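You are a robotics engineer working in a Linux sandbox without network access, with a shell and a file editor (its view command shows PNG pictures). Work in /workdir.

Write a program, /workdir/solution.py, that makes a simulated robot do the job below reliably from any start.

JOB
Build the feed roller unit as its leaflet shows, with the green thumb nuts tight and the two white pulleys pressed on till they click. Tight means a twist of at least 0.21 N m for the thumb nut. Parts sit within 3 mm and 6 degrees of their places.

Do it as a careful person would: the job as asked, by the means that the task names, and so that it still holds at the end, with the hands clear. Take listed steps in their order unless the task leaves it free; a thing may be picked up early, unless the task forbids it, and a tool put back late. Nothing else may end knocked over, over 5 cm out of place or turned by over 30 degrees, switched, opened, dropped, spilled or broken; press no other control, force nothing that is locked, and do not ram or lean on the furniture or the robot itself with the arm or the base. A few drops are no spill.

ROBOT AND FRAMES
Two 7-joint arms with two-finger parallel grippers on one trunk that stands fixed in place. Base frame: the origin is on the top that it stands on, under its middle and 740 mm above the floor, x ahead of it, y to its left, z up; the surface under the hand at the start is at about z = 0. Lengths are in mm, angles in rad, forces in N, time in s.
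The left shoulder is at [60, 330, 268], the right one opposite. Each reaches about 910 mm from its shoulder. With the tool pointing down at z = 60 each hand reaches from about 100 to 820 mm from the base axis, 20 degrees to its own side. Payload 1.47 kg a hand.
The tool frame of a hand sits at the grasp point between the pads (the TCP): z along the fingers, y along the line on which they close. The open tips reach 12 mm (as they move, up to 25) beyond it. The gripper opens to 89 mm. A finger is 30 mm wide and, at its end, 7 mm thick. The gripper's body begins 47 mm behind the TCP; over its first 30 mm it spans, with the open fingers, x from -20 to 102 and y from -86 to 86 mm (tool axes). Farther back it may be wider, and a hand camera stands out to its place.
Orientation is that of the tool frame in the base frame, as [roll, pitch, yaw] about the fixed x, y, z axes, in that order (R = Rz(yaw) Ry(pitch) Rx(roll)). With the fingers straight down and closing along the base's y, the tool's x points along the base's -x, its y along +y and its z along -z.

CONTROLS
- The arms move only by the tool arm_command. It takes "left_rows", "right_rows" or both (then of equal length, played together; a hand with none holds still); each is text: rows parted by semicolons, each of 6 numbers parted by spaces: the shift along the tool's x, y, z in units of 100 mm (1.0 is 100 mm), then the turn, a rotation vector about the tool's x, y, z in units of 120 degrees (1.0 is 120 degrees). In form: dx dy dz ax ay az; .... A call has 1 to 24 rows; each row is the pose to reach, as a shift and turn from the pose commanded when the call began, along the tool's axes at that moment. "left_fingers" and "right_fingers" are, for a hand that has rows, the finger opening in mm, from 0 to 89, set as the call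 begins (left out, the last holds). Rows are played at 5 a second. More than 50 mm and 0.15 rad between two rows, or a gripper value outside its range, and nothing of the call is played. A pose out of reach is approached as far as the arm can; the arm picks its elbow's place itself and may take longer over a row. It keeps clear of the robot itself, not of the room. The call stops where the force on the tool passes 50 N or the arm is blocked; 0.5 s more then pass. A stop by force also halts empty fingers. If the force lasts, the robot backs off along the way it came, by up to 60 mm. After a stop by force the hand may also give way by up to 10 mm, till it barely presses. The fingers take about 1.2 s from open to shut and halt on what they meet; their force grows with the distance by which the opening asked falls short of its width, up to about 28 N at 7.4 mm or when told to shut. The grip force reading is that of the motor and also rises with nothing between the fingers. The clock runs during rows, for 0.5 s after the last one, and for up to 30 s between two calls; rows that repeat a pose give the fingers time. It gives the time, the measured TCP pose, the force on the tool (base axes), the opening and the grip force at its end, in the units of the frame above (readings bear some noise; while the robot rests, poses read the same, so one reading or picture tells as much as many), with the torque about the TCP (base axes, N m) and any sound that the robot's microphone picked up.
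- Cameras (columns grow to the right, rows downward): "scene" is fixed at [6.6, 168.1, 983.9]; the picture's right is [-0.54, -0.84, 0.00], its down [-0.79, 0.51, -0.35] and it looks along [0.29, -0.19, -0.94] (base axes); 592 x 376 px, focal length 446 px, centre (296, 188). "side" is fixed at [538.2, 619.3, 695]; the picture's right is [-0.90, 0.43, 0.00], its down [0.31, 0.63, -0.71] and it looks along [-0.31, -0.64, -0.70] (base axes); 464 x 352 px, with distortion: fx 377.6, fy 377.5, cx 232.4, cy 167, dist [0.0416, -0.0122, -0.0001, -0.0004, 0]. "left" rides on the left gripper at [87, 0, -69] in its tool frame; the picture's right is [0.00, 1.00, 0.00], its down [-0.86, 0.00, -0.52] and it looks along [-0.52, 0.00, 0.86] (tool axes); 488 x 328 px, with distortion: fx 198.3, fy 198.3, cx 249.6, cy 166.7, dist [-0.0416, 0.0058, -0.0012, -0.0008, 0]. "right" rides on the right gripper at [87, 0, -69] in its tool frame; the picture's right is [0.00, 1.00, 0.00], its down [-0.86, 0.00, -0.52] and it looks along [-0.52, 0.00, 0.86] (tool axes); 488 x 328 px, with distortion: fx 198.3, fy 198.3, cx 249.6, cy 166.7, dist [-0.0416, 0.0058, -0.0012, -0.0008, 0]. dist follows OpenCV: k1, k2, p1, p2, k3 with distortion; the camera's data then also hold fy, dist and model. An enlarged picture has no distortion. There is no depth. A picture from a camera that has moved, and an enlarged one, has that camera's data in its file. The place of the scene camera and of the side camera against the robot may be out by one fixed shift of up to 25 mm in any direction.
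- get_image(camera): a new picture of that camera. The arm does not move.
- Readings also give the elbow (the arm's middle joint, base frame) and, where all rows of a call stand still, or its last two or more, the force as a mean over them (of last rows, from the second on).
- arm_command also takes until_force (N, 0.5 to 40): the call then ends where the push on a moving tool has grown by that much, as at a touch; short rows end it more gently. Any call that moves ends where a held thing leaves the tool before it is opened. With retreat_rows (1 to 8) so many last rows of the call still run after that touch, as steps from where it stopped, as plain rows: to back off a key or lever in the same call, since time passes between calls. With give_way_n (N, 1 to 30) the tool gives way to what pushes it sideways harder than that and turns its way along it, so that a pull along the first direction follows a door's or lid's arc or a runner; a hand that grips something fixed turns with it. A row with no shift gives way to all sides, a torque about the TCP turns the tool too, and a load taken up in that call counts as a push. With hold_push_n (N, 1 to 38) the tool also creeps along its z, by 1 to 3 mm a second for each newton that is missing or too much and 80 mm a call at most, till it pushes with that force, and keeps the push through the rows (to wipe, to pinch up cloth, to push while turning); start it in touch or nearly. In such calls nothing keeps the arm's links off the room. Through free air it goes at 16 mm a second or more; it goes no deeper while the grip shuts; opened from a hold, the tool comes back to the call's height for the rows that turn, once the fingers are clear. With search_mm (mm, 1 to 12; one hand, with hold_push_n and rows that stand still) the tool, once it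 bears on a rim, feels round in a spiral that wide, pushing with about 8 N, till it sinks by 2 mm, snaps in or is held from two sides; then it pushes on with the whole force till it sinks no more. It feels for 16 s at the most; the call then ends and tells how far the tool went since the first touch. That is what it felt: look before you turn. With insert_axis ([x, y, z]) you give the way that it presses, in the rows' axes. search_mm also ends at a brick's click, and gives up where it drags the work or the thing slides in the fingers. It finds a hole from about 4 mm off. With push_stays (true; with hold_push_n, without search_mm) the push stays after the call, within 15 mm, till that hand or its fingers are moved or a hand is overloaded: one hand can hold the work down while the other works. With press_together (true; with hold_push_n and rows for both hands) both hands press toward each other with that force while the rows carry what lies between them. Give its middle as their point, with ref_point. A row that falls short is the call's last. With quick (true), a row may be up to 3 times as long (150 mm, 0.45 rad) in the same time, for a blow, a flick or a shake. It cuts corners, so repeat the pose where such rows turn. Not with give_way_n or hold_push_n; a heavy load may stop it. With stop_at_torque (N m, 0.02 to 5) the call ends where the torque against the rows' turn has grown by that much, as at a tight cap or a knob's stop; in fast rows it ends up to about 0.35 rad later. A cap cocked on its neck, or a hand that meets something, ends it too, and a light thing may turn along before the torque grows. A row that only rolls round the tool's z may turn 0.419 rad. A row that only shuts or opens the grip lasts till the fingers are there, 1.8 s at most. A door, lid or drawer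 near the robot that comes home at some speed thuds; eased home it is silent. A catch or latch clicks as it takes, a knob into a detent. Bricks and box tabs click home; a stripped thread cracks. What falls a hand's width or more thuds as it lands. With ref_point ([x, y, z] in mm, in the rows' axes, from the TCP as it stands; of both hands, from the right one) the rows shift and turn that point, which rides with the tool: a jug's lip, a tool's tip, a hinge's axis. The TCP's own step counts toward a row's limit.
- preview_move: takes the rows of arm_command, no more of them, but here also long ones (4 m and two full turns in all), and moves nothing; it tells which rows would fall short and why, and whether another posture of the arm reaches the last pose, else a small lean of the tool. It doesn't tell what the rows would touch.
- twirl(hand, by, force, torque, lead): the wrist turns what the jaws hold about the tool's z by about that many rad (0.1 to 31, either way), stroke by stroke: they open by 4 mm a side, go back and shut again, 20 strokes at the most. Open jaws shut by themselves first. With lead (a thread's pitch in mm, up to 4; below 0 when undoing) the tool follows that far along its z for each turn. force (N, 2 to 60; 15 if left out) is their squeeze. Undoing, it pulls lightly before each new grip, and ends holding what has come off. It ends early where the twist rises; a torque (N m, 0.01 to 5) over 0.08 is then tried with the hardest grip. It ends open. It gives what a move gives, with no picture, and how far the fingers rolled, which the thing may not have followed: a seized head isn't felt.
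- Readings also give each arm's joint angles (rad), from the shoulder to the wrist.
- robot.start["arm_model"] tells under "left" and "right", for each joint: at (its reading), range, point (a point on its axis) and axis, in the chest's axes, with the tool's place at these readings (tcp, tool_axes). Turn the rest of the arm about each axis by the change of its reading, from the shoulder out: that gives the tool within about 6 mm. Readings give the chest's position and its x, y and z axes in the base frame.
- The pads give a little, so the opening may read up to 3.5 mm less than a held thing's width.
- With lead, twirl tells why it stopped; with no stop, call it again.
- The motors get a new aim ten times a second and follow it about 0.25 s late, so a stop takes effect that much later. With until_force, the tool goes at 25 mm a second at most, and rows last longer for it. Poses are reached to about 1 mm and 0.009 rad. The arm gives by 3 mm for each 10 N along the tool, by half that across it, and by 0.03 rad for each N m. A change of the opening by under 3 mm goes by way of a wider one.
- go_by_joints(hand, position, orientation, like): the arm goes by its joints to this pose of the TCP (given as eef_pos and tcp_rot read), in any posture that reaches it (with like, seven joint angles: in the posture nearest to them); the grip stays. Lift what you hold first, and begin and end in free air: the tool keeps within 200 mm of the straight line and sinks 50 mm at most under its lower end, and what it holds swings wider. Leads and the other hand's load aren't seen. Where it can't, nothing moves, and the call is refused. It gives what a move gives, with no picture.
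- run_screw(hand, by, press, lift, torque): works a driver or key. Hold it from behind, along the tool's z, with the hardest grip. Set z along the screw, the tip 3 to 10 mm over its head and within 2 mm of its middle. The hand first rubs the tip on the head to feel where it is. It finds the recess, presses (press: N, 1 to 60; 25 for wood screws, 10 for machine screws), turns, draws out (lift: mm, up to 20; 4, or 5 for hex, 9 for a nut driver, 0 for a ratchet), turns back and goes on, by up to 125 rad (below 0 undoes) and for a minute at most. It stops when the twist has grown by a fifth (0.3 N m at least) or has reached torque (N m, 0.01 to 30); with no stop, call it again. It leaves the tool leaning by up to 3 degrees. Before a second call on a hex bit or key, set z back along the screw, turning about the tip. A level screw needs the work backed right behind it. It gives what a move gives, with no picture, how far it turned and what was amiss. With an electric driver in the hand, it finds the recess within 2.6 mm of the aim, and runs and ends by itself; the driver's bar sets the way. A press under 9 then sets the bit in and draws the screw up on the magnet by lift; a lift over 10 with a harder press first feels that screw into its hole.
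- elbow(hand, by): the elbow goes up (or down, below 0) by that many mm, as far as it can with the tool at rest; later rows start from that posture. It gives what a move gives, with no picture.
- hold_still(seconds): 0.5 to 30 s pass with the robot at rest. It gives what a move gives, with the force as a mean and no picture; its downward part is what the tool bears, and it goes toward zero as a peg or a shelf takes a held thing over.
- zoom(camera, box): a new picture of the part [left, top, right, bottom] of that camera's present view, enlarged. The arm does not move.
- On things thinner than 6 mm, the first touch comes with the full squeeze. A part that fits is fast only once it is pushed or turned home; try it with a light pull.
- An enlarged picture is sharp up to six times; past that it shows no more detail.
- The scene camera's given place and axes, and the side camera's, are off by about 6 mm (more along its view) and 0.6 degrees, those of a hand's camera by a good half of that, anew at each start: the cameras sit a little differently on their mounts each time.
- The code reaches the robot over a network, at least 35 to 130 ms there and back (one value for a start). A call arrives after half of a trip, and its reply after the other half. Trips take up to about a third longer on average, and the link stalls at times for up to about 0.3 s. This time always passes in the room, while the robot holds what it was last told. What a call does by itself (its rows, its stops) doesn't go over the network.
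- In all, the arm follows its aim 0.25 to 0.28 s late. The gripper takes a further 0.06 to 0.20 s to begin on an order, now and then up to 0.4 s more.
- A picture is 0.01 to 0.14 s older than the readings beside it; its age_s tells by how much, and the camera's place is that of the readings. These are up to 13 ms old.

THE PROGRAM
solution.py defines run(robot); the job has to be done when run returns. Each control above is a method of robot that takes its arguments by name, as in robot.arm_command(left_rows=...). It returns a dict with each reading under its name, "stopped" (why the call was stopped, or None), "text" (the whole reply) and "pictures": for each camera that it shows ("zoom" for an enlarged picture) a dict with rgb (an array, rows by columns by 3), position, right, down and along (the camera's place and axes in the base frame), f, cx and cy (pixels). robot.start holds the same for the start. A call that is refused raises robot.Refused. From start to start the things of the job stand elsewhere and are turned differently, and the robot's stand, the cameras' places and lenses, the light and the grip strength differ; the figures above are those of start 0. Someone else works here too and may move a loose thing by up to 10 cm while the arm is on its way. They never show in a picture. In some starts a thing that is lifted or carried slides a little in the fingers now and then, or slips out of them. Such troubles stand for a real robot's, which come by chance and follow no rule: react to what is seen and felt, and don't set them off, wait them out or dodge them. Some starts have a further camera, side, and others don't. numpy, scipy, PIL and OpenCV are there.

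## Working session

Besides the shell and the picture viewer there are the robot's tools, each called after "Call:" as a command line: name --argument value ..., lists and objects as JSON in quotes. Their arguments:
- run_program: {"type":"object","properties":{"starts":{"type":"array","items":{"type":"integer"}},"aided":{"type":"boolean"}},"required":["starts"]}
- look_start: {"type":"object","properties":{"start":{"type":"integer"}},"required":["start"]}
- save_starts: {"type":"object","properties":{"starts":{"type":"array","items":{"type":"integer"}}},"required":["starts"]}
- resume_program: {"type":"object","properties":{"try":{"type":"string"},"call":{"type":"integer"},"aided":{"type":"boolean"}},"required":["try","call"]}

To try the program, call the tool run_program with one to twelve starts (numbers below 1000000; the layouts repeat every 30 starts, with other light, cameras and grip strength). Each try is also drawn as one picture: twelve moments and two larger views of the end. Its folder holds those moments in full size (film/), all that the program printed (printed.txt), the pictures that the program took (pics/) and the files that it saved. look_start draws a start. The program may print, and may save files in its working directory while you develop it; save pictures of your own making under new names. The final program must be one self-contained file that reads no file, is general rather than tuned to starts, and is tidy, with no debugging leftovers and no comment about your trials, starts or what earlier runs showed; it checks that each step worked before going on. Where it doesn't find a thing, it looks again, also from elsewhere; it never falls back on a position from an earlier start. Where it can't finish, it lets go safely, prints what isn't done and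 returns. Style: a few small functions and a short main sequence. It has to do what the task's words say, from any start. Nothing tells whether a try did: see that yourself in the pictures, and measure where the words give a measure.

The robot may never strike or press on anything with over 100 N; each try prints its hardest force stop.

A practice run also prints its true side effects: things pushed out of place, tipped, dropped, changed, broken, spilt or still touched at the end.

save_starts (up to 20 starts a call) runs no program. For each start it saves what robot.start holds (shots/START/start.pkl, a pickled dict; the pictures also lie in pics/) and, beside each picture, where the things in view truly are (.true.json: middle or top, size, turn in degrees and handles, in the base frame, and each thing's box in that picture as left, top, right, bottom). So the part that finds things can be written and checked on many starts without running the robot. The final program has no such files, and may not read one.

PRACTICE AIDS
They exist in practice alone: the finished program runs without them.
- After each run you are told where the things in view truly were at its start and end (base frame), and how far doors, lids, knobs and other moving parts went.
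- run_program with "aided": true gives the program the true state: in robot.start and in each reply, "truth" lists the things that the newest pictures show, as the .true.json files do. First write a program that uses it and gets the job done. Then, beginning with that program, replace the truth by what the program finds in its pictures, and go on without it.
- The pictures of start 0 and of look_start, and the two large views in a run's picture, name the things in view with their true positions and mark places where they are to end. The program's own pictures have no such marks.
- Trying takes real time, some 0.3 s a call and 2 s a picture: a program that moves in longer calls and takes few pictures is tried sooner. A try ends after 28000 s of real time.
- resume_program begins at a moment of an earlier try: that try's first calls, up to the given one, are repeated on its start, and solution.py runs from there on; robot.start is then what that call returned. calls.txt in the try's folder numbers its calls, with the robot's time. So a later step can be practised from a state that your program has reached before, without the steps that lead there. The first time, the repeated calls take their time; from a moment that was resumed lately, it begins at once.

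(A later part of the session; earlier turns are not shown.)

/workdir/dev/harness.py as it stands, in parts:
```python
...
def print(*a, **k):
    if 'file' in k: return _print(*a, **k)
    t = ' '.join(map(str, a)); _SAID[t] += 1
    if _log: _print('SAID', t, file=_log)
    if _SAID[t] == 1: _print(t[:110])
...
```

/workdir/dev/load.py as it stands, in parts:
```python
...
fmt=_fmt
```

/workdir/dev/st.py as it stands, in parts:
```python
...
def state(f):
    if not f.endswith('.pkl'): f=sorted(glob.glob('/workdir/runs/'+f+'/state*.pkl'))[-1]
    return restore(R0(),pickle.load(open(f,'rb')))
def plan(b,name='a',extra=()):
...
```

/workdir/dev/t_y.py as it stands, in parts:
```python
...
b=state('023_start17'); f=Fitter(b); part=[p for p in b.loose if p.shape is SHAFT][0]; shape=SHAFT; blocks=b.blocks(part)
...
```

```bash
cd /workdir; cat src/60_work.py src/70_main.py; cat dev/t_plate4.py dev/st.py dev/show.sh; cat xb.sh rb.sh; cat dev/x_plate.py
```

```text
# ---------------------------------------------------------------- handling

PROBES = np.vstack([circle(radius, 0, count)[:, :3] for radius, count in ((0, 2), (1.3, 5), (0, 1), (2.6, 8))])

# A part is stood up by stages: the tilt at which it is put down, and the pitches of the grips that get it there.
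STANDING_UP = [(0, range(0, 61, 10)), (90, range(75, 151, 15)), (180, (150, 165, 180))]
STAGES = {SHAFT: STANDING_UP[1:2], TOP: [(0, range(0, 71, 10))]}


class Fitter:
    """Takes parts from the bench and fits them to the unit."""

    def __init__(self, bench):
        self.bench, self.failed, self.origin = bench, [], None

    def doubt(self, grip):
        """How much the grips that have failed speak against this one."""
        return sum(1 + 2 * np.exp(-np.sum((tool.axis - grip.tool.axis) ** 2) / 0.06)
                   + 3 * np.exp(-np.sum(turn_between(tool.R, grip.tool.R) ** 2) / 0.25)
                   for arm, tool in self.failed if arm is grip.arm and apart(tool.p, grip.tool.p) < 40)

    def grips(self, part, pitches):
        """The ways to take the part that are still worth a try, the best first."""
        options = grips(part, self.bench.ready_arms(), self.bench.blocks(part), pitches)
        options = [grip._replace(cost=grip.cost + doubt + 0.5 * (grip.arm is not self.bench.active))
                   for grip in options for doubt in [self.doubt(grip)] if doubt < 5.5]
        return sorted(options, key=lambda grip: grip.cost)

    def direct_grip(self, part, step, x, pitches):
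        """The best grip with which the part can go straight to its seat, if there is one."""
        shape, options, found = part.shape, [], {}
        rise = part.pose.axis[2]
        if (abs(rise) if shape.reversible else rise) < 0.995 and not (shape.long or shape is TOP):
            return None
        for grip in self.grips(part, pitches):
            key = (grip.arm, *grip.held.p, grip.pitch)
            if key not in found and len(found) < 12:
                seats = alike(shape, seat_on(grip.arm.base, step, x))
                ways = deliveries(shape, grip.held, seats, self.bench.blocks(part), leeway(step))
                found[key] = easiest(grip.arm, ways)
                options += [grip._replace(cost=grip.cost + cost) for cost, _ in found[key][:1]]
        return min(options, key=lambda grip: grip.cost, default=None)

    def free_spots(self, part):
        """Level, roomy places on the bench within easy reach, the best first."""
        spots = self.bench.base.p * Y + grid(np.arange(140.0, 480, 20), np.arange(-320.0, 321, 20), [0.0])
        level, room = np.zeros(len(spots)), np.full(len(spots), 70.0)
        for block in self.bench.blocks(part):
            beside = block.offsets(spots)[0]
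            if block.top < PAD.length + 1:
                inner = block._replace(half=np.subtract(block.half, 30)).offsets(spots)[0] <= 0
                level, beside = np.where(inner, block.top, level), np.where(inner, 70, 2 * beside)
            room = np.minimum(room, beside - min(block.top + 100 * block.slope, 150) / 4)
        reach = np.min([np.abs(apart(spots, arm.shoulder) - 400) for arm in self.bench.ready_arms()], axis=0)
        cost = (70 - room) / 10 + reach / 150 + apart(spots, self.bench.base.p) / 400
        fits = [Fit(part.shape, Pose(spots[k] + Z * level[k], np.eye(3)), -cost[k]) for k in np.flatnonzero(room > 25)]
        return [fit.pose.p for fit in distinct(fits, 70)]

    def neighbours(self, part, within):
        """The other small loose parts that come so near to the part, the nearest first."""
        gaps = [(part.shape.block(part.pose).offsets(other.pose.p)[0] - other.shape.width / 2, other)
                for other in without(self.bench.loose, part) if other.shape not in (TOP, SHAFT)]
        return [other for gap, other in sorted(gaps, key=lambda pair: pair[0]) if gap < within]

    def make_way(self, parts):
        """Moves one of the parts, or one that is in their way, to where it is easy to take."""
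        others = [other for part in parts for other in self.neighbours(part, 40)]
        if not any(map(self.restage, others + parts if parts[0].shape is TOP else parts + others)):
            self.bench.loose = [part for part in self.bench.loose if part.shape is not parts[0].shape]
            self.failed = []
            raise Trouble(f"there is no way to take the {parts[0].shape.name}")

    def berths(self, part, tilt):
        """Poses at that tilt on the free spots, each with a cost that includes taking the part up again."""
        shape, berths = part.shape, []
        for rank, spot in enumerate(self.free_spots(part)[:5]):
            for azimuth in np.arange(0, 360, 20) * DEG:
                R = leaning(azimuth, tilt * DEG)
                seat = Pose(spot + Z * shape.depth(R), R)
                if azimuth == 0 or tilt == 90:
                    onward = grips(Fit(shape, seat, 1.0), self.bench.ready_arms(), self.bench.blocks(part),
                                   {tilt / 1.5, -tilt / 1.5})
                berths += [(rank / 2 + grip.cost, seat) for grip in onward[:1]]
        return berths

    def beds(self, part):
        """Poses on free stretches of the bench from which a squared plate comes to lie flat, each with a cost."""
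        shape = part.shape
        poses = [Pose(spot, spin(Z * azimuth)) for spot in self.free_spots(part)[:12]
                 for azimuth in np.arange(0, 360, 15) * DEG]
        costs = crowding(placed(grid(spread(88, 8), spread(40, 8), [PAD.length + 0.5]), poses), self.bench.blocks(part))
        return [(costs[k], poses[k] @ Pose(Z * shape.depth(shape.slant), shape.slant))
                for k in costs.argsort()[:40] if costs[k] < np.inf]

    def restagings(self, part, tilt, pitches):
        """Ways to put the part down at that tilt: the cost, the grip and the part's new pose."""
        kinds, options, blocks = {}, [], self.bench.blocks(part)
        for grip in self.grips(part, {sign * pitch for pitch in pitches for sign in (-1, 1)}):
            kinds.setdefault((grip.arm, *grip.held.p, grip.pitch), grip)
        if not kinds:
            return []
        berths = self.beds(part) if isinstance(part.shape, Leaning) else self.berths(part, tilt)
        for (onward, berth), grip in product(berths, list(kinds.values())[:9]):
            seat = berth @ Pose(0 * X, spin(Z * np.pi * (grip.pitch > 0)))
            if grip.arm.strain(seat @ grip.held.inverse()) < np.inf:
                ways = easiest(grip.arm, deliveries(part.shape, grip.held, [seat], blocks, 13))
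                options += [(grip.cost + cost + onward, grip, seat) for cost, _ in ways]
        return options

    def restage(self, part):
        """Sets the part on a free spot as it is best taken, or a stage nearer to that; tells whether it could."""
        shape = part.shape
        if shape is TOP:
            self.bench.loose, part = without(self.bench.loose, part), squared(part)
        for tilt, pitches in STAGES.get(shape, STANDING_UP):
            options = self.restagings(part, tilt, pitches)
            if options:
                _, grip, seat = min(options, key=lambda option: option[0])
                self.take(part, grip)
                if not self.set_down(grip.arm, [seat]):
                    raise Trouble(f"the {shape.name} cannot be put down as planned")
                self.bench.search(self.origin._replace(shape=shape))
                return True
        return False

    def clasp(self, part, grip):
        """Looks at the part once more from just above, and shuts the fingers on it."""
        arm, shape, tool = grip.arm, part.shape, grip.tool
        up = unit(Z - tool.R[2, 1] * tool.R[:, 1])
        self.failed.append((arm, tool))
        arm.signs = ""
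        if not self.bench.travel(arm, tool.moved(up * (85 if shape is SHAFT else 50))):
            raise Trouble(f"the {arm.side} arm cannot get over the {shape.name}")
        arm.grip(shape.width + SPARE)
        view = arm.look(part.pose.p, size_of(shape))
        seen = scan([view], shape, [part.pose], grid(spread(4, 0.5), spread(4, 0.5), [0.0]))[0].pose
        seen = refine([view], shape, seen, (2, 2, 0, 0, 0, 0))
        self.bench.loose, self.origin = without(self.bench.loose, part), part
        if seen.score < (0.2 if isinstance(shape, Plate) else 0.35):
            raise Trouble(f"the {shape.name} is not where it was")
        tool = tool.moved(seen.pose.p - part.pose.p)
        if arm.move(tool.moved(up * 20), 12, until_force=6):
            arm.move(tool, 5, until_force=6)
        if np.linalg.norm(arm.pose.p - tool.p) > 3.5:
            raise Trouble(f"the fingers cannot get down to the {shape.name}")
        held = Pose(arm.pose.inverse().carry(tool.carry(grip.held.p)) * (1, 0, 1), grip.held.R)
        arm.grip(0)
        if not shape.least_width - 4.5 < arm.width < shape.width + 2.5:
            raise Trouble(f"the {shape.name} is not in the fingers")
        arm.load = Load(shape, held)
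        self.failed.pop()

    def take(self, part, grip):
        self.clasp(part, grip)
        grip.arm.shift(Z * 25, 8)

    def in_hand(self, arm):
        """Measures where the load now sits in the fingers."""
        shape, pose = arm.load.shape, arm.pose @ arm.load.held
        fit = in_fingers(arm.look(pose.p, size_of(shape) + 10), shape, pose, arm.pose)
        if fit.score > 0.35:
            arm.load = Load(shape, arm.pose.inverse() @ fit.pose)

    def bring(self, arm, seats, over, most_drop):
        """Carries the load to so far over one of the like seats; gives the tool pose that seats it, if it got there."""
        (shape, held), place = arm.load, seats[0].p
        for _, tool in easiest(arm, deliveries(shape, held, seats, self.bench.blocks(), most_drop))[:5]:
            if self.bench.travel(arm, tool.moved(Z * (place[2] + over - (tool @ held).p[2]))):
                self.in_hand(arm)
                return Pose(place, (tool @ held).R) @ arm.load.held.inverse()
        return None

    def lower(self, arm, height):
        """Takes the tool under that height, if it can; a load that is held up is pressed slowly, to centre it."""
        before = np.inf
        while height < arm.pose.p[2] < before - 0.5:
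            arm.feel(Z * (height - 3.5 - arm.pose.p[2]))
            before = arm.pose.p[2]
            if before > height:
                arm.feel(-Z * min(9, before - height + 5), step=0.45, force=13, give=1)
        return arm.pose.p[2] <= height

    def enter(self, arm, tool, mouth):
        """Lowers the load into a mouth that lies so far over the tool pose, probing all round; tells whether it is in.

        A load that lands too high or too low lies farther or nearer along the camera's line of sight than it seemed.
        """
        shape, held = arm.load
        sight = (tool @ held).p - Z * shape.length / 2 - (tool @ arm.mount).p
        level = tool.p[2] + mouth
        for count, offset in enumerate(PROBES):
            miss = sight / sight[2] * np.clip(level - tool.p[2] - mouth, -5, 5)
            place = (tool.p + offset + miss * (1 if count == 1 else 0.5)) * LEVEL
            if not arm.move(Pose(place + Z * (level + 7), tool.R), 20, until_force=8):
                break
            arm.feel(place - arm.pose.p * LEVEL)
            if self.lower(arm, level - (3.2 if shape is NUT else 5.5)):
                return True
            level = arm.pose.p[2]
        return False

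    def slide(self, arm, goal):
        """Guides the engaged load down till the tool is at the goal; where it catches, it is eased up and centred."""
        for place in goal * LEVEL + PROBES[1:6]:
            if self.lower(arm, goal[2] + 2.5):
                return
            arm.feel(Z * 2)
            arm.feel(place - arm.pose.p * LEVEL, force=3)

    def tighten(self, arm, lowest):
        """Runs the nut down till the twist rises; the tool keeps level with it."""
        arm.load = None
        for _ in range(6):
            if arm.twirl(by=31, force=15, torque=0.28, lead=1.25)["stopped"] or arm.pose.p[2] < lowest - 3:
                return
            if arm.pose.p[2] > lowest + 4:
                arm.shift(Z * (lowest + 3 - arm.aim.p[2]))

    def let_go(self, arm):
        arm.load = None
        if arm.width < 60:
            arm.grip(arm.width + SPARE + 1)
        arm.shift(Z * 30, 10)

    def drive_home(self, arm, step, x):
        """Screws, presses or slides the engaged load to its seat and lets go."""
        seated = arm.pose.moved(seat_on(arm.base, step, x).p - (arm.pose @ arm.load.held).p)
        if step.shape is NUT:
            self.tighten(arm, seated.p[2])
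        elif step.shape is PULLEY:
            arm.shift(Z * (seated.p[2] - 12 - arm.aim.p[2]), 2, until_force=30)
        else:
            self.slide(arm, release(step.shape, seated, self.bench.blocks(), leeway(step))[1].p)
        self.let_go(arm)

    def stock(self, shape):
        """The loose parts of that shape, searched for if none is known."""
        for searches in range(3):
            if searches:
                self.bench.search(None)
            parts = [part for part in self.bench.loose if part.shape is shape]
            if parts:
                return parts
        raise Stuck(f"no {shape.name} is to be found")

    def readiest(self, parts, step, x):
        """Of the parts that suit the step, the one that goes most easily straight to the seat, with its grip."""
        shape = step.shape
        parts = [part for part in parts if part.shape is shape and not (shape is TOP and self.neighbours(part, 2))]
        for pitches in ([0], (-70, *range(-60, 61, 15), 70))[:1 + (shape.long or shape is TOP)]:
            options = [(grip.cost - part.pose.p[2] / 10, part, grip) for part in parts
                       for grip in [self.direct_grip(part, step, x, pitches)] if grip]
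            if options:
                return min(options, key=lambda option: option[0])[1:]
        return None

    def choose(self, step, x):
        """The part and the grip for a step, or None if something had to be moved. What lies on the unit goes first."""
        parts, plate = self.stock(step.shape), BASE.block(self.bench.base)
        strays = [part for part in self.bench.loose if plate.offsets(part.pose.p)[0] < 5 and part.shape is not TOP]
        choice = self.readiest(strays, step, x)
        if not choice and any(map(self.restage, strays)):
            return None
        return choice or self.readiest(parts, step, x) or self.make_way(sorted(parts, key=lambda p: -p.pose.axis[2]))

    def engage(self, arm, step, x):
        """Brings the load to its place and starts it there; tells whether it could."""
        over = entry(step) + UNIT_TOP + 20 - step.mouth
        for _ in range(2):
            tool = self.bring(arm, alike(step.shape, seat_on(arm.base, step, x)), over, leeway(step))
            if tool is None:
                break
            if self.enter(arm, tool, entry(step)):
                return True
            self.bench.inspect(arm, step, x, 0.0)
        return False

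    def redo(self, part, step, x):
        """Takes hold of a part that is on the unit but not home, by the nearer arm, and drives it on."""
        options = self.grips(part, [0])
        if options:
            grip = min(options, key=lambda grip: apart(grip.arm.shoulder, part.pose.p) / 50 + grip.cost)
            try:
                self.clasp(part, grip)
                self.in_hand(grip.arm)
                self.drive_home(grip.arm, step, x)
            except Trouble as trouble:
                print(trouble)
                self.let_go(grip.arm)

    def secure(self, step, x, enough):
        """Sees that the part is on the unit, and works on it till it is home and fast."""
        for _ in range(5):
            arm = self.bench.active
            part = self.bench.inspect(arm, step, x, enough)
            if not part:
                raise Trouble(f"the {step.shape.name} is not on the unit")
            if FAST.get(step.shape, "") in arm.signs and part.pose.p[2] < seat_on(arm.base, step, x).p[2] + 2.5:
                return
            self.redo(part, step, x)
        raise Stuck(f"the {step.shape.name} does not go home")

    def fit(self, step, x):
        """One try at taking a part to its seat; tells whether it is home."""
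        choice = self.choose(step, x)
        if not choice:
            return False
        part, grip = choice
        arm, enough = grip.arm, 0.5
        self.take(part, grip)
        try:
            if not self.engage(arm, step, x):
                self.failed.append((arm, grip.tool))
                raise Trouble(f"the {arm.side} arm cannot get the {step.shape.name} into its place")
            enough = 0.42
            self.drive_home(arm, step, x)
        except Slip as slip:
            print(slip)
            self.let_go(arm)
        self.secure(step, x, enough)
        return True

    def set_down(self, arm, seats):
        """Puts the load on the bench, or a standing shaft into its socket; tells whether the arm got there."""
        shape, tool = arm.load.shape, self.bring(arm, seats, 35, 13)
        if tool is None:
            return False
        if shape is SHAFT and seats[0].axis[2] > 0.99:
            self.enter(arm, tool, 15)
        self.origin = Fit(shape, tool @ arm.load.held, 1.0)
        arm.move(release(shape, tool, self.bench.blocks(), 13)[1].moved(-2 * Z), 3, until_force=3)
        self.let_go(arm)
        return True

    def put_back(self, arm):
        """Sets the load down where it came from, else on a free spot, else right under the hand."""
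        shape, pose, _ = self.origin
        spots = [spot + Z * shape.depth(pose.R) for spot in self.free_spots(self.origin)[:3]]
        choices = [[pose]] + [alike(shape, Pose(spot, pose.R)) for spot in spots]
        if not any(self.set_down(arm, seats) for seats in choices):
            arm.shift(-Z * arm.aim.p[2], 5, until_force=3)
            self.let_go(arm)

    def free_hand(self):
        arm = self.bench.active
        if arm and arm.load:
            self.put_back(arm)
        elif arm and arm.pose.p[2] < 200:
            self.let_go(arm)

    def install(self, step, x):
        """Tries till the part is home; after any trouble it frees the hand and looks for what has gone astray."""
        astray, self.failed = False, []
        for _ in range(16):
            try:
                if astray:
                    self.free_hand()
                    self.bench.search(self.origin)
                if self.fit(step, x):
                    return self.bench.done.append((step, x))
                astray = False
            except Trouble as trouble:
                print(trouble)
                astray = True
        raise Stuck(f"the {step.shape.name} could not be fitted")

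    def withdraw(self):
        """Lets go of any load on the bench and takes the hands clear."""
        with suppress(Trouble):
            self.free_hand()
        with suppress(Trouble):
            self.bench.park(self.bench.active or self.bench.arms[0])


def run(robot):
    bench = Bench(robot)
    fitter = Fitter(bench)
    try:
        bench.take_stock()
        for step, x in ORDER:
            fitter.install(step, x)
    except Stuck as reason:
        print(f"Given up: {reason}. Not fitted:", ", ".join(step.shape.name for step, _ in ORDER[len(bench.done):]))
    fitter.withdraw()
from st import *
b=state('/workdir/runs/031_start86/state0654.pkl'); F=Fitter(b)
b.loose=[f for f in b.loose if f.shape is not TOP]
part=Fit(TOP,Pose(*pickle.load(open('/tmp/p86.pkl','rb'))),1); sq=squared(part); shape=sq.shape
blocks=b.blocks(); hand=gripper(shape.width+SPARE)
print(sq.pose)
for roll in shape.rolls:
  for pitch in (0,20,40,60,70):
    held,places,costs=holds(shape,pitch); R=sq.pose.R@spin(Z*roll)@held.T
    res=[]
    for pl,c in zip(places,costs):
        tool=Pose(sq.pose.p-R@pl,R); pts=tool.carry(hand)+Z*GRAZE
        g=[2*pts[:,2].min()]+[k.gap(pts).min() for k in blocks]
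        res.append((min(g),np.argmin(g),c,tool.p.round(),[a.strain(tool) for a in b.arms]))
    res.sort(key=lambda r:-r[0]); r=res[0] if res else None
    print(roll,pitch,len(places),r and (round(r[0],1),'floor' if r[1]==0 else (np.round(blocks[r[1]-1].centre[:2]),round(blocks[r[1]-1].top)),round(r[2],1),r[3],np.round(r[4],1)))
from load import *
class R0:
    def __init__(s): s.start=pickle.load(open('/workdir/shots/0/start.pkl','rb'))
def state(f):
    if not f.endswith('.pkl'): f=sorted(glob.glob('/workdir/runs/'+f+'/state*.pkl'))[-1]
    return restore(R0(),pickle.load(open(f,'rb')))
def plan(b,name='a',extra=()):
    y0=b.base.p[1]; S=1.2
    xs,ys=np.meshgrid(np.arange(520,-60,-1/S),np.arange(y0+400,y0-400,-1/S),indexing='ij')
    P=np.dstack([xs,ys,0*xs]); H=np.zeros(xs.shape)
    for k in b.blocks():
        be,ov=k.offsets(P); H=np.where(be<=0,np.maximum(H,-ov),H)
    im=cv2.applyColorMap((np.sqrt(H.clip(0,160)/160)*255).astype(np.uint8),cv2.COLORMAP_VIRIDIS)
    for f in b.loose: cv2.putText(im,f.shape.name.split()[-1][:3],(int((y0+400-f.pose.p[1])*S)+10,int((520-f.pose.p[0])*S)),0,.4,(255,255,255))
    cv2.imwrite(f'/workdir/v/{name}.png',im); return im
def full(run,f=None):
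    st=pickle.load(open(f or sorted(glob.glob(f'/workdir/runs/{run}/state*'))[-1],'rb')); st['tiles']=pickle.load(open(f'/workdir/runs/{run}/tiles.pkl','rb')); return restore(R0(),st)
def viewer(run,b):
    P=pics(run); A={a.side:a for a in b.arms}
    return P,lambda n,d=260: View(P[n],d,A[P[n]['side']].error,A[P[n]['side']].grey)
show () 
{ 
    awk -v a=$2 -v b=$3 '/^  #/{n=substr($1,2)+0} n>=a&&n<=b' runs/$1/log.txt | sed 's/arm_command //; s/until_force/uf/; s/give_way_n/gw/; s/  */ /g; s/ 0\. 0\. 0\. \]/]/; s/ T \[[^]]*\]//; s/stopped in row/st/; s/: F changed by as much.*//; s/; the comm.*//' | cut -c1-170
}
#!/bin/bash
# experiment build: xb.sh dev/x1.py
cd /workdir; { for f in src/[1-8]* "$@" dev/harness.py; do cat $f; echo; done; } > solution.py; python3 -m py_compile solution.py
#!/bin/bash
# resume build: rb.sh runs/017_start2 CALL [experiment.py]   (default experiment: carry on with the job)
cd /workdir; python3 - "$1" "$2" <<'P'
import sys, base64, pickle, os
d, n = sys.argv[1], int(sys.argv[2])
st = pickle.load(open('%s/state%04d.pkl' % (d, n), 'rb'))
if os.path.exists(d + '/tiles.pkl'): st['tiles'] = pickle.load(open(d + '/tiles.pkl', 'rb'))
open('dev/_state.py', 'w').write('_STATE = %r\n_CALL = %d\n' % (base64.b64encode(pickle.dumps(st)).decode(), n))
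P
./xb.sh dev/_state.py ${3:-dev/x_on.py}

# ---- injected drops of the top plate near the unit
_DROPS = [0]; _NDROP = 3; _rng = np.random.default_rng()
_bring = Fitter.bring
def _dropping(self, arm, seats, over, most_drop):
    if arm.load.shape is TOP and _DROPS[0] < _NDROP and seats[0].p[2] > 90:
        _DROPS[0] += 1
        off = np.array([_rng.uniform(15, 100), _rng.uniform(-30, 30), 0]); turn = _rng.uniform(-.4, .4)
        tool = _bring(self, arm, [Pose(s.p + off + 60 * Z, spin(Z * turn) @ s.R) for s in seats], 20, 60)
        log('SAID injected drop', off.round(), round(turn, 2), tool is not None)
        arm.grip(80)
    return _bring(self, arm, seats, over, most_drop)
Fitter.bring = _dropping
```

```bash
cd /workdir; . dev/show.sh; ls runs/033_start62 | head -20; show 033_start62 640 705
```

```text
0117_examine.jpg
0122_examine.jpg
0128_examine.jpg
0132_examine.jpg
0136_examine.jpg
0140_examine.jpg
0146_examine.jpg
0151_examine.jpg
0155_examine.jpg
0161_examine.jpg
0169_examine.jpg
0177_examine.jpg
0181_examine.jpg
0185_examine.jpg
0189_examine.jpg
0195_examine.jpg
0203_examine.jpg
0207_examine.jpg
0214_examine.jpg
0221_clasp.jpg
 #640 right_rows=1:[0. 0. 1.15] -> t1291 p [353.7, -161.4, 198.1] F [0.3, -0.5, -0.5] w 79.5 0.0 
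 #641 zoom camera=right box=[141 47 332 175]
 #642 go_by_joints hand=right position=[ 350.52 -145.43 199.27] orientation=[ 3.14 0. -1.31] -> t1296 p [350.6, -146.0, 199.1] F [0.3, -0.4, 0.0] w 79.5 0.0 
 #643 right_rows=1:[0. 0. 1.15] -> t1297 p [350.5, -146.1, 198.0] F [-0.2, 0.9, -0.2] w 79.5 0.0 
 #644 zoom camera=right box=[170 47 361 175]
 #645 right_rows=1:[ 0. 0. -14.17] -> t1300 p [350.4, -145.2, 211.5] F [0.4, 0.4, -0.1] w 79.5 0.0 
 #646 go_by_joints hand=right position=[ 314.34 -146.75 212.29] orientation=[3.14 0. 0.26] -> t1302 p [314.6, -147.3, 212.0] F [-0.7, 0.3, 0.2] w 79.5 0.0 
 #647 right_rows=1:[ 0. 0. 14.17] -> t1303 p [314.7, -146.7, 198.3] F [-1.1, -0.8, -0.3] w 79.5 0.1 
 #648 zoom camera=right box=[170 47 361 175]
 #649 right_rows=1:[ 0. 0. -14.17] -> t1304 p [313.9, -147.2, 212.2] F [-0.8, 0.8, -0.5] w 79.5 0.1 
 #650 go_by_joints hand=right position=[ 312.38 -129.31 212.29] orientation=[ 3.14 0. -2.09] -> t1308 p [312.4, -130.2, 212.1] F [0.2, 0.0, -0.2] w 79.5 0.0 
 #651 right_rows=1:[ 0. 0. 14.17] -> t1309 p [312.2, -129.1, 197.8] F [-0.5, 0.1, 0.6] w 79.5 0.0 
 #652 zoom camera=right box=[125 41 319 171]
 fits examine plate [ 334.5 -190.4 4.7] t0/4 s0.58
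== examine plate [ 333.1 -164.2 4.4] t0/10 s0.71 -> plate [ 334.5 -190.4 4.7] t0/0 s0.56 cpu105 #652
== search -> None cpu105 #652
>> fit top plate 0.00
== direct_grip plate [ 334.5 -190.4 4.7] t0/0 s0.56 top plate 0.00 [0] -> None cpu0 #652
== direct_grip plate [ 334.5 -190.4 4.7] t0/0 s0.56 top plate 0.00 (-70, -60, -45, -30, -15, 0, 15, 30, 45, 60, 70) -> None cpu1 #652
>> restage plate [ 334.5 -190.4 4.7] t0/0 s0.56
>> clasp plate [ 334.5 -190.4 4.7] t0/-90 s0.56 grip 13.2 right pitch -40 tool [ 334.9 -266.6 31.3] tilt 40 yaw 90 held [41.2 0. 69.4]
 #653 right_rows=1:[ 0. 0. -17.89] -> t1340 p [312.3, -130.1, 215.9] F [0.6, -0.8, 0.5] w 79.5 0.1 
 #654 go_by_joints hand=right position=[ 335.22 -329.14 216.01] orientation=[ 3.14 -0.4 1.58] -> t1346 p [335.3, -329.4, 216.3] F [-0.4, -0.4, 0.5] w 79.5 0.0 
 #655 right_rows=3:[57.64 0. 24.37 -0. 17.08 -0. ] -> t1347 p [334.8, -266.3, 216.2] F [-0.1, -0.5, -0.3] w 79.5 0.1 
 #656 right_rows=7:[-86.57 0. 103.17 0. -0. 0. ] -> t1349 p [334.0, -266.1, 80.0] F [-0.3, 0.6, -0.5] w 79.5 0.0 
 #657 right_rows=1:[ 0. 0. 0. 0. -0. 0.] right_fingers=48.02 -> t1351 p [333.9, -266.6, 80.1] F [0.1, -1.2, 0.2] w 47.6 0.1 
 #658 zoom camera=right box=[149 71 352 207]
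 #659 uf=6 right_rows=3:[-19.48 -0.52 22.82 0. -0. 0. ] -> t1353 p [334.6, -267.0, 50.7] F [-0.4, 0.6, -0.7] w 47.6 0.1 
 #660 uf=6 right_rows=4:[-12.86 0. 15.32 0. -0. 0. ] -> t1354 p [334.1, -268.1, 31.7] F [0.4, -0.3, 0.6] w 47.6 0.2 
 #661 right_rows=1:[ 0. 0. 0. 0. -0. 0.] right_fingers=0.0 -> t1356 p [333.9, -268.0, 31.8] F [-0.1, 0.3, 0.4] w 40.0 22.0 
 fits clasp plate [ 333.9 -190.7 4.7] t0/-90 s0.56
== clasp -> None cpu0 #661
 #662 right_rows=4:[ 16.07 0. -19.15 0. -0. 0. ] -> t1358 p [334.4, -267.0, 57.0] F [-0.2, -0.9, -1.3] w 40.0 22.0 
 #663 right_rows=9:[ 165.56 0. -197.31 0. -0. 0. ] -> t1360 p [335.4, -267.6, 314.7] F [0.2, -0.2, -1.3] w 40.0 21.5 
 #664 right_rows=3:[-47.94 0. -40.23 0. -17.08 0. ] -> t1362 p [335.2, -330.3, 313.9] F [-0.8, 1.3, -1.2] w 40.0 21.6 
 #665 go_by_joints hand=right position=[ 98.68 118.98 313.9 ] orientation=[ 3.14 -0.4 -0.52] -> t1367 p [98.0, 118.6, 313.5] F [-0.5, -0.3, -2.0] w 40.0 21.3 
 #666 right_rows=3:[57.64 -0. 24.37 0. 17.08 -0. ] -> t1368 p [152.4, 88.2, 314.1] F [-0.8, -0.3, -1.7] w 40.0 21.2 
 #667 right_rows=12:[-153.67 0. 183.13] -> t1371 p [152.3, 87.8, 174.3] F [-0.1, 0.2, -1.8] w 40.0 21.5 st 9: F passed its limit at 50 N (the readings are from after the 
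!! restage the top plate cannot be put down as planned
!! fit the top plate cannot be put down as planned
SAID the top plate cannot be put down as planned
>> put_back right
 #668 right_rows=5:[ 89.93 -0.38 -106.77] -> t1373 p [151.9, 87.6, 314.5] F [-0.4, -0.4, -2.3] w 40.0 21.6 
 #669 right_rows=3:[-48.14 0.21 -40.54 -0.07 -17.19 -0. ] -> t1375 p [96.3, 119.6, 313.4] F [0.2, -0.3, -1.3] w 40.0 20.7 
 #670 go_by_joints hand=right position=[ 335.22 -330.51 313.9 ] orientation=[ 3.14 -0.4 1.58] -> t1381 p [335.4, -330.3, 313.4] F [0.2, 0.4, -2.3] w 40.0 20.8 
 #671 right_rows=3:[57.64 -0. 24.37 -0. 17.08 -0. ] -> t1382 p [335.2, -267.7, 314.6] F [-0.6, 0.4, -1.7] w 40.0 21.7 
 #672 right_rows=13:[-159.05 0. 189.55 0. -0. 0. ] -> t1385 p [334.4, -268.1, 66.2] F [-1.1, -0.4, -0.8] w 40.0 21.6 
 #673 zoom camera=right box=[103 20 394 216]
 fits in_hand [plate [ 330.9 -192.3 38.2] t0/-103 s0.22 | plate [ 334.4 -191.5 22.3] t12/91 s0.62]
 held [42.15 0. 70.34] -> [0. 0. 0.] [0. 0. 0.]
 #674 uf=3 right_rows=13:[-23.78 0. 28.34 0. -0. 0. ] -> t1394 p [334.2, -267.5, 32.6] F [-0.3, -1.4, 0.5] w 40.0 22.4 st 13
 #675 right_rows=1:[0. 0. 0. 0. 0. 0.] right_fingers=49.0 -> t1395 p [334.2, -267.5, 32.5] F [0.0, 0.0, -0.4] w 48.8 0.0 
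 #676 right_rows=4:[ 19.37 0.04 -22.91] -> t1397 p [334.4, -268.0, 62.8] F [0.4, 0.2, 0.1] w 48.8 0.2 
== put_back -> None cpu5 #676
>> search plate [ 334.5 -190.4 4.7] t0/-90 s1.00
 #677 right_rows=5:[ 92.67 0.18 -109.58] -> t1398 p [335.0, -268.6, 206.6] F [-0.4, -0.6, -0.4] w 48.8 0.1 
 #678 right_rows=3:[-48.34 -0.09 -40.88 0.03 -17.3 0. ] -> t1400 p [335.7, -331.4, 207.0] F [-0.3, -0.1, 1.0] w 48.8 0.2 
 #679 go_by_joints hand=right position=[ 399.32 -179.36 414.61] orientation=[ 3.14 -0.21 1.57] -> t1402 p [398.9, -180.4, 414.8] F [0.7, 0.0, 0.2] w 48.8 0.1 
 #680 zoom camera=right box=[131 18 368 177]
 #681 go_by_joints hand=right position=[ 323.19 -204.17 214.85] orientation=[-3.14 0. 1.83] -> t1408 p [323.8, -204.2, 215.6] F [-0.2, 0.0, 1.2] w 48.8 0.1 
 #682 right_rows=1:[ 0. 0. 16.45] -> t1409 p [323.0, -204.3, 198.8] F [0.0, 0.9, 0.4] w 48.8 0.0 
 #683 zoom camera=right box=[166 47 358 175]
 #684 right_rows=1:[ 0. 0. -13.89] -> t1411 p [323.0, -203.7, 213.4] F [0.3, 1.2, 0.4] w 48.8 0.0 
 #685 go_by_joints hand=right position=[ 328.1 -180.22 212.29] orientation=[ 3.14 0. -1.05] -> t1415 p [328.4, -180.4, 212.5] F [0.4, 0.1, -0.5] w 48.8 0.1 
 #686 right_rows=1:[ 0. 0. 13.89] -> t1416 p [328.1, -180.0, 198.6] F [0.7, 0.0, -0.4] w 48.8 0.1 
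 #687 zoom camera=right box=[152 48 342 176]
 fits examine plate [ 334.7 -188.4 4.4] t1/171 s0.67
== examine plate [ 336. -188. 5.] t0/0 s0.82 -> plate [ 334.7 -188.4 4.4] t1/171 s0.66 cpu2 #687
== hints_in <<run_path>.View object at 0x7fdd342278b0> -> [] cpu2 #687
== search -> None cpu8 #687
>> fit top plate 0.00
== direct_grip plate [ 334.7 -188.4 4.4] t1/171 s0.66 top plate 0.00 [0] -> None cpu0 #687
== direct_grip plate [ 334.7 -188.4 4.4] t1/171 s0.66 top plate 0.00 (-70, -60, -45, -30, -15, 0, 15, 30, 45, 60, 70) -> None cpu1 #687
>> restage plate [ 334.7 -188.4 4.4] t1/171 s0.66
>> clasp plate [ 334.7 -188.4 4.4] t0/91 s0.66 grip 12.4 right pitch -40 tool [ 335.6 -270.4 31.1] tilt 40 yaw 91 held [45.9 0. 73.1]
 #688 right_rows=1:[ 0. 0. -13.89] -> t1426 p [328.2, -179.7, 212.6] F [0.4, -0.4, -0.1] w 48.8 0.0 
 #689 go_by_joints hand=right position=[ 336.22 -332.7 212.29] orientation=[ 3.14 -0.4 1.58] -> t1431 p [336.4, -332.6, 212.5] F [0.1, 0.1, -1.1] w 48.8 0.0 
 #690 right_rows=3:[57.34 -0. 24.24 -0. 16.98 -0. ] -> t1432 p [336.0, -270.2, 212.8] F [0.3, -0.3, -0.1] w 48.8 0.0 
 #691 right_rows=7:[-84.16 0. 100.66] -> t1434 p [335.8, -270.7, 81.4] F [-0.6, -0.6, 0.8] w 48.8 0.0 
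 #692 right_rows=1:[0. 0. 0. 0. 0. 0.] right_fingers=48.1 -> t1435 p [335.9, -270.7, 81.7] F [-0.1, 0.1, -0.7] w 48.8 0.1 
 #693 zoom camera=right box=[149 66 349 200]
 #694 uf=6 right_rows=3:[-19.15 -0.33 23.09] -> t1437 p [335.0, -270.0, 50.5] F [-0.2, -0.8, -0.3] w 48.8 0.0 
 #695 uf=6 right_rows=4:[-12.83 0. 15.34] -> t1438 p [335.5, -270.5, 31.5] F [0.0, -0.7, -0.1] w 48.8 0.0 
 #696 right_rows=1:[0. 0. 0. 0. 0. 0.] right_fingers=0.0 -> t1440 p [335.3, -270.6, 31.4] F [-0.7, 0.1, 1.1] w 39.9 21.4 
 fits clasp plate [ 334.4 -188.3 4.4] t0/91 s0.56
== clasp -> None cpu0 #696
 #697 right_rows=4:[ 16.04 0. -19.18] -> t1442 p [335.2, -270.4, 56.5] F [0.7, 0.6, -1.8] w 39.9 21.9 
 #698 right_rows=9:[ 167.4 0. -200.2] -> t1444 p [335.0, -270.8, 317.5] F [0.4, 0.3, -2.5] w 39.9 21.8 
 #699 right_rows=3:[-47.76 0. -39.93 -0. -16.98 -0. ] -> t1446 p [336.4, -332.2, 317.5] F [-0.4, -0.3, -1.5] w 39.9 22.0 
 #700 go_by_joints hand=right position=[ 94.45 121.42 317.04] orientation=[ 3.14 -0.4 -0.52] -> t1451 p [94.4, 121.9, 316.9] F [0.9, -1.1, -2.1] w 39.9 21.6 
 #701 right_rows=3:[57.64 -0. 24.37 0. 17.08 -0. ] -> t1452 p [148.9, 90.0, 317.6] F [0.4, 0.4, -2.2] w 39.9 21.8 
 #702 right_rows=13:[-155.69 0. 185.54] -> t1455 p [140.5, 94.6, 132.7] F [-0.2, 0.5, -1.4] w 39.9 22.6 st 12: F passed its limit at 50 N (the readings are from after the
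!! restage the top plate cannot be put down as planned
!! fit the top plate cannot be put down as planned
SAID the top plate cannot be put down as planned
>> put_back right
 #703 right_rows=7:[ 117.48 1.5 -142.05] -> t1458 p [141.4, 94.5, 317.2] F [0.5, -0.2, -1.7] w 39.9 21.9 
 #704 right_rows=3:[-47.19 -0.6 -39.03 0.21 -16.68 0. ] -> t1460 p [88.5, 125.5, 317.8] F [0.5, -0.1, -1.4] w 39.9 21.5 
 #705 go_by_joints hand=right position=[ 336.22 -332.97 317.04] orientation=[ 3.14 -0.4 1.58] -> t1465 p [336.2, -333.4, 316.6] F [1.1, 0.1, -1.0] w 39.9 21.3 
```

```bash
cd /workdir; cat > dev/t_foot.py <<'E'
from st import *
import sys
for run,n in (('033_start86',948),('033_start84',1006)):
    fs=sorted(glob.glob(f'/workdir/runs/{run}/state*.pkl')); print([f[-8:-4] for f in fs][-12:])
    f=[f for f in fs if int(f[-8:-4])>=n][0]; b=state(f); print(f)
    print('base',b.base.p.round())
    for k in b.fixtures: print('  fix',np.round(k.centre[:2]),np.round(k.half),round(k.top),round(k.yaw,2),k.radius,k.slope)
    for p in b.loose: print('  ',fmt(p))
    plan(b,'foot'+run[-2:])
E
cd dev; python3 t_foot.py; cd ..; cat src/35_find.py | sed -n '/^def leaflets/,/^def /p'
```

```text
['1033', '1054', '1075', '1096', '1117', '1138', '1159', '1180', '1201', '1222', '1243', '1264']
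/workdir/runs/033_start86/state0948.pkl
base [213. -41.   7.]
  fix [471. 716.] [ 95 220] 0 0.0 0.0 1.45
  fix [527. -52.] [ 95 215] 0 0.0 0.0 1.45
  fix [ 537. -614.] [ 95 215] 0 0.0 0.0 1.45
  fix [747. 266.] [ 95 191] 0 0.0 0.0 1.45
  fix [244. 156.] [112.  75.   4.] 8 0.0 0.0 0.0
  fix [ 242. -240.] [112.  75.   4.] 8 0.0 0.0 0.0
  fix [ 256. -412.] [42. 42.  8.] 15 0.0 0.0 0.0
  fix [ 256. -412.] [31 31] 55 0.0 0.0 0.0
  fix [333. 101.] [0 0] 25 0.0 12 0.0
  fix [333. 213.] [0 0] 25 0.0 4 0.0
  fix [ 331. -182.] [0 0] 25 0.0 12 0.0
  fix [ 331. -294.] [0 0] 25 0.0 4 0.0
   pulley [ 206.3 -170.9   15.2] t0/-31 s0.83
   pulley [ 384.3 -148.7    6.8] t0/-3 s0.88
   bush [500.9 209.4   8. ] t0/150 s0.79
   bush [196.6 305.6   8.5] t0/55 s0.92
   nut [ 423.5 -250.4   14.7] t89/91 s0.65
['1105', '1130', '1155', '1180', '1205', '1230', '1255', '1280', '1305', '1330', '1355', '1380']
/workdir/runs/033_start84/state1006.pkl
base [213. -40.   7.]
  fix [471. 720.] [ 95 218] 0 0.0 0.0 1.45
  fix [521.  -4.] [ 95 222] 0 0.0 0.0 1.45
  fix [ 529. -604.] [ 95 216] 0 0.0 0.0 1.45
  fix [ 741. -274.] [ 95 164] 0 0.0 0.0 1.45
  fix [745. 280.] [ 95 175] 0 0.0 0.0 1.45
  fix [ 242. -240.] [112.  75.   4.] 8 0.0 0.0 0.0
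  fix [254. 202.] [112.  75.   4.] 8 0.09 0.0 0.0
  fix [ 256. -414.] [42. 42.  8.] 15 1.58 0.0 0.0
  fix [ 256. -414.] [31 31] 55 1.58 0.0 0.0
  fix [347. 155.] [0 0] 25 0.0 12 0.0
  fix [336. 266.] [0 0] 25 0.0 4 0.0
  fix [ 331. -182.] [0 0] 25 0.0 12 0.0
  fix [ 331. -294.] [0 0] 25 0.0 4 0.0
   pulley [ 408.5 -257.8    6.8] t0/145 s0.82
   pulley [236.2 149.6  14.7] t0/-21 s0.86
   bush [418.9 101.2  10.7] t90/90 s0.62
def leaflets(views):
    """The sloping leaflets as blocks, each told by the long white margin at its foot, with bare bench before it."""
    points = ground_map(0.0)
    found = np.zeros(points.shape[:2], np.uint8)
    for view in views:
        tint = view.tint(points).astype(np.float32)
        light = cv2.blur(tint[..., 2], (5, 1))
        white = view.shows(points) & (np.abs(tint[..., :2]) < 0.18).all(-1)
        found |= np.all([np.roll(white, rows, 0) for rows in (0, 3, 6, 9)], 0) & (light > np.roll(light, 3, 0) + 0.22)
    found = cv2.morphologyEx(found, cv2.MORPH_OPEN, np.ones((1, 15)))
    found = cv2.morphologyEx(found, cv2.MORPH_CLOSE, np.ones((3, 25)))
    blocks = []
    _, _, boxes, middles = cv2.connectedComponentsWithStats(found)
    for (column, _, width, _, _), (_, row) in zip(boxes[1:], middles[1:]):
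        foot = points[int(row), column + width // 2] - 4 * X
        if foot[0] > 300 and width > 150 and all(block.gap(foot) > 0 for block in blocks):
            blocks.append(Block(foot + 95 * X, (95, width + 2), 0.0, slope=SLOPE))
    return blocks


def salience(view):
```

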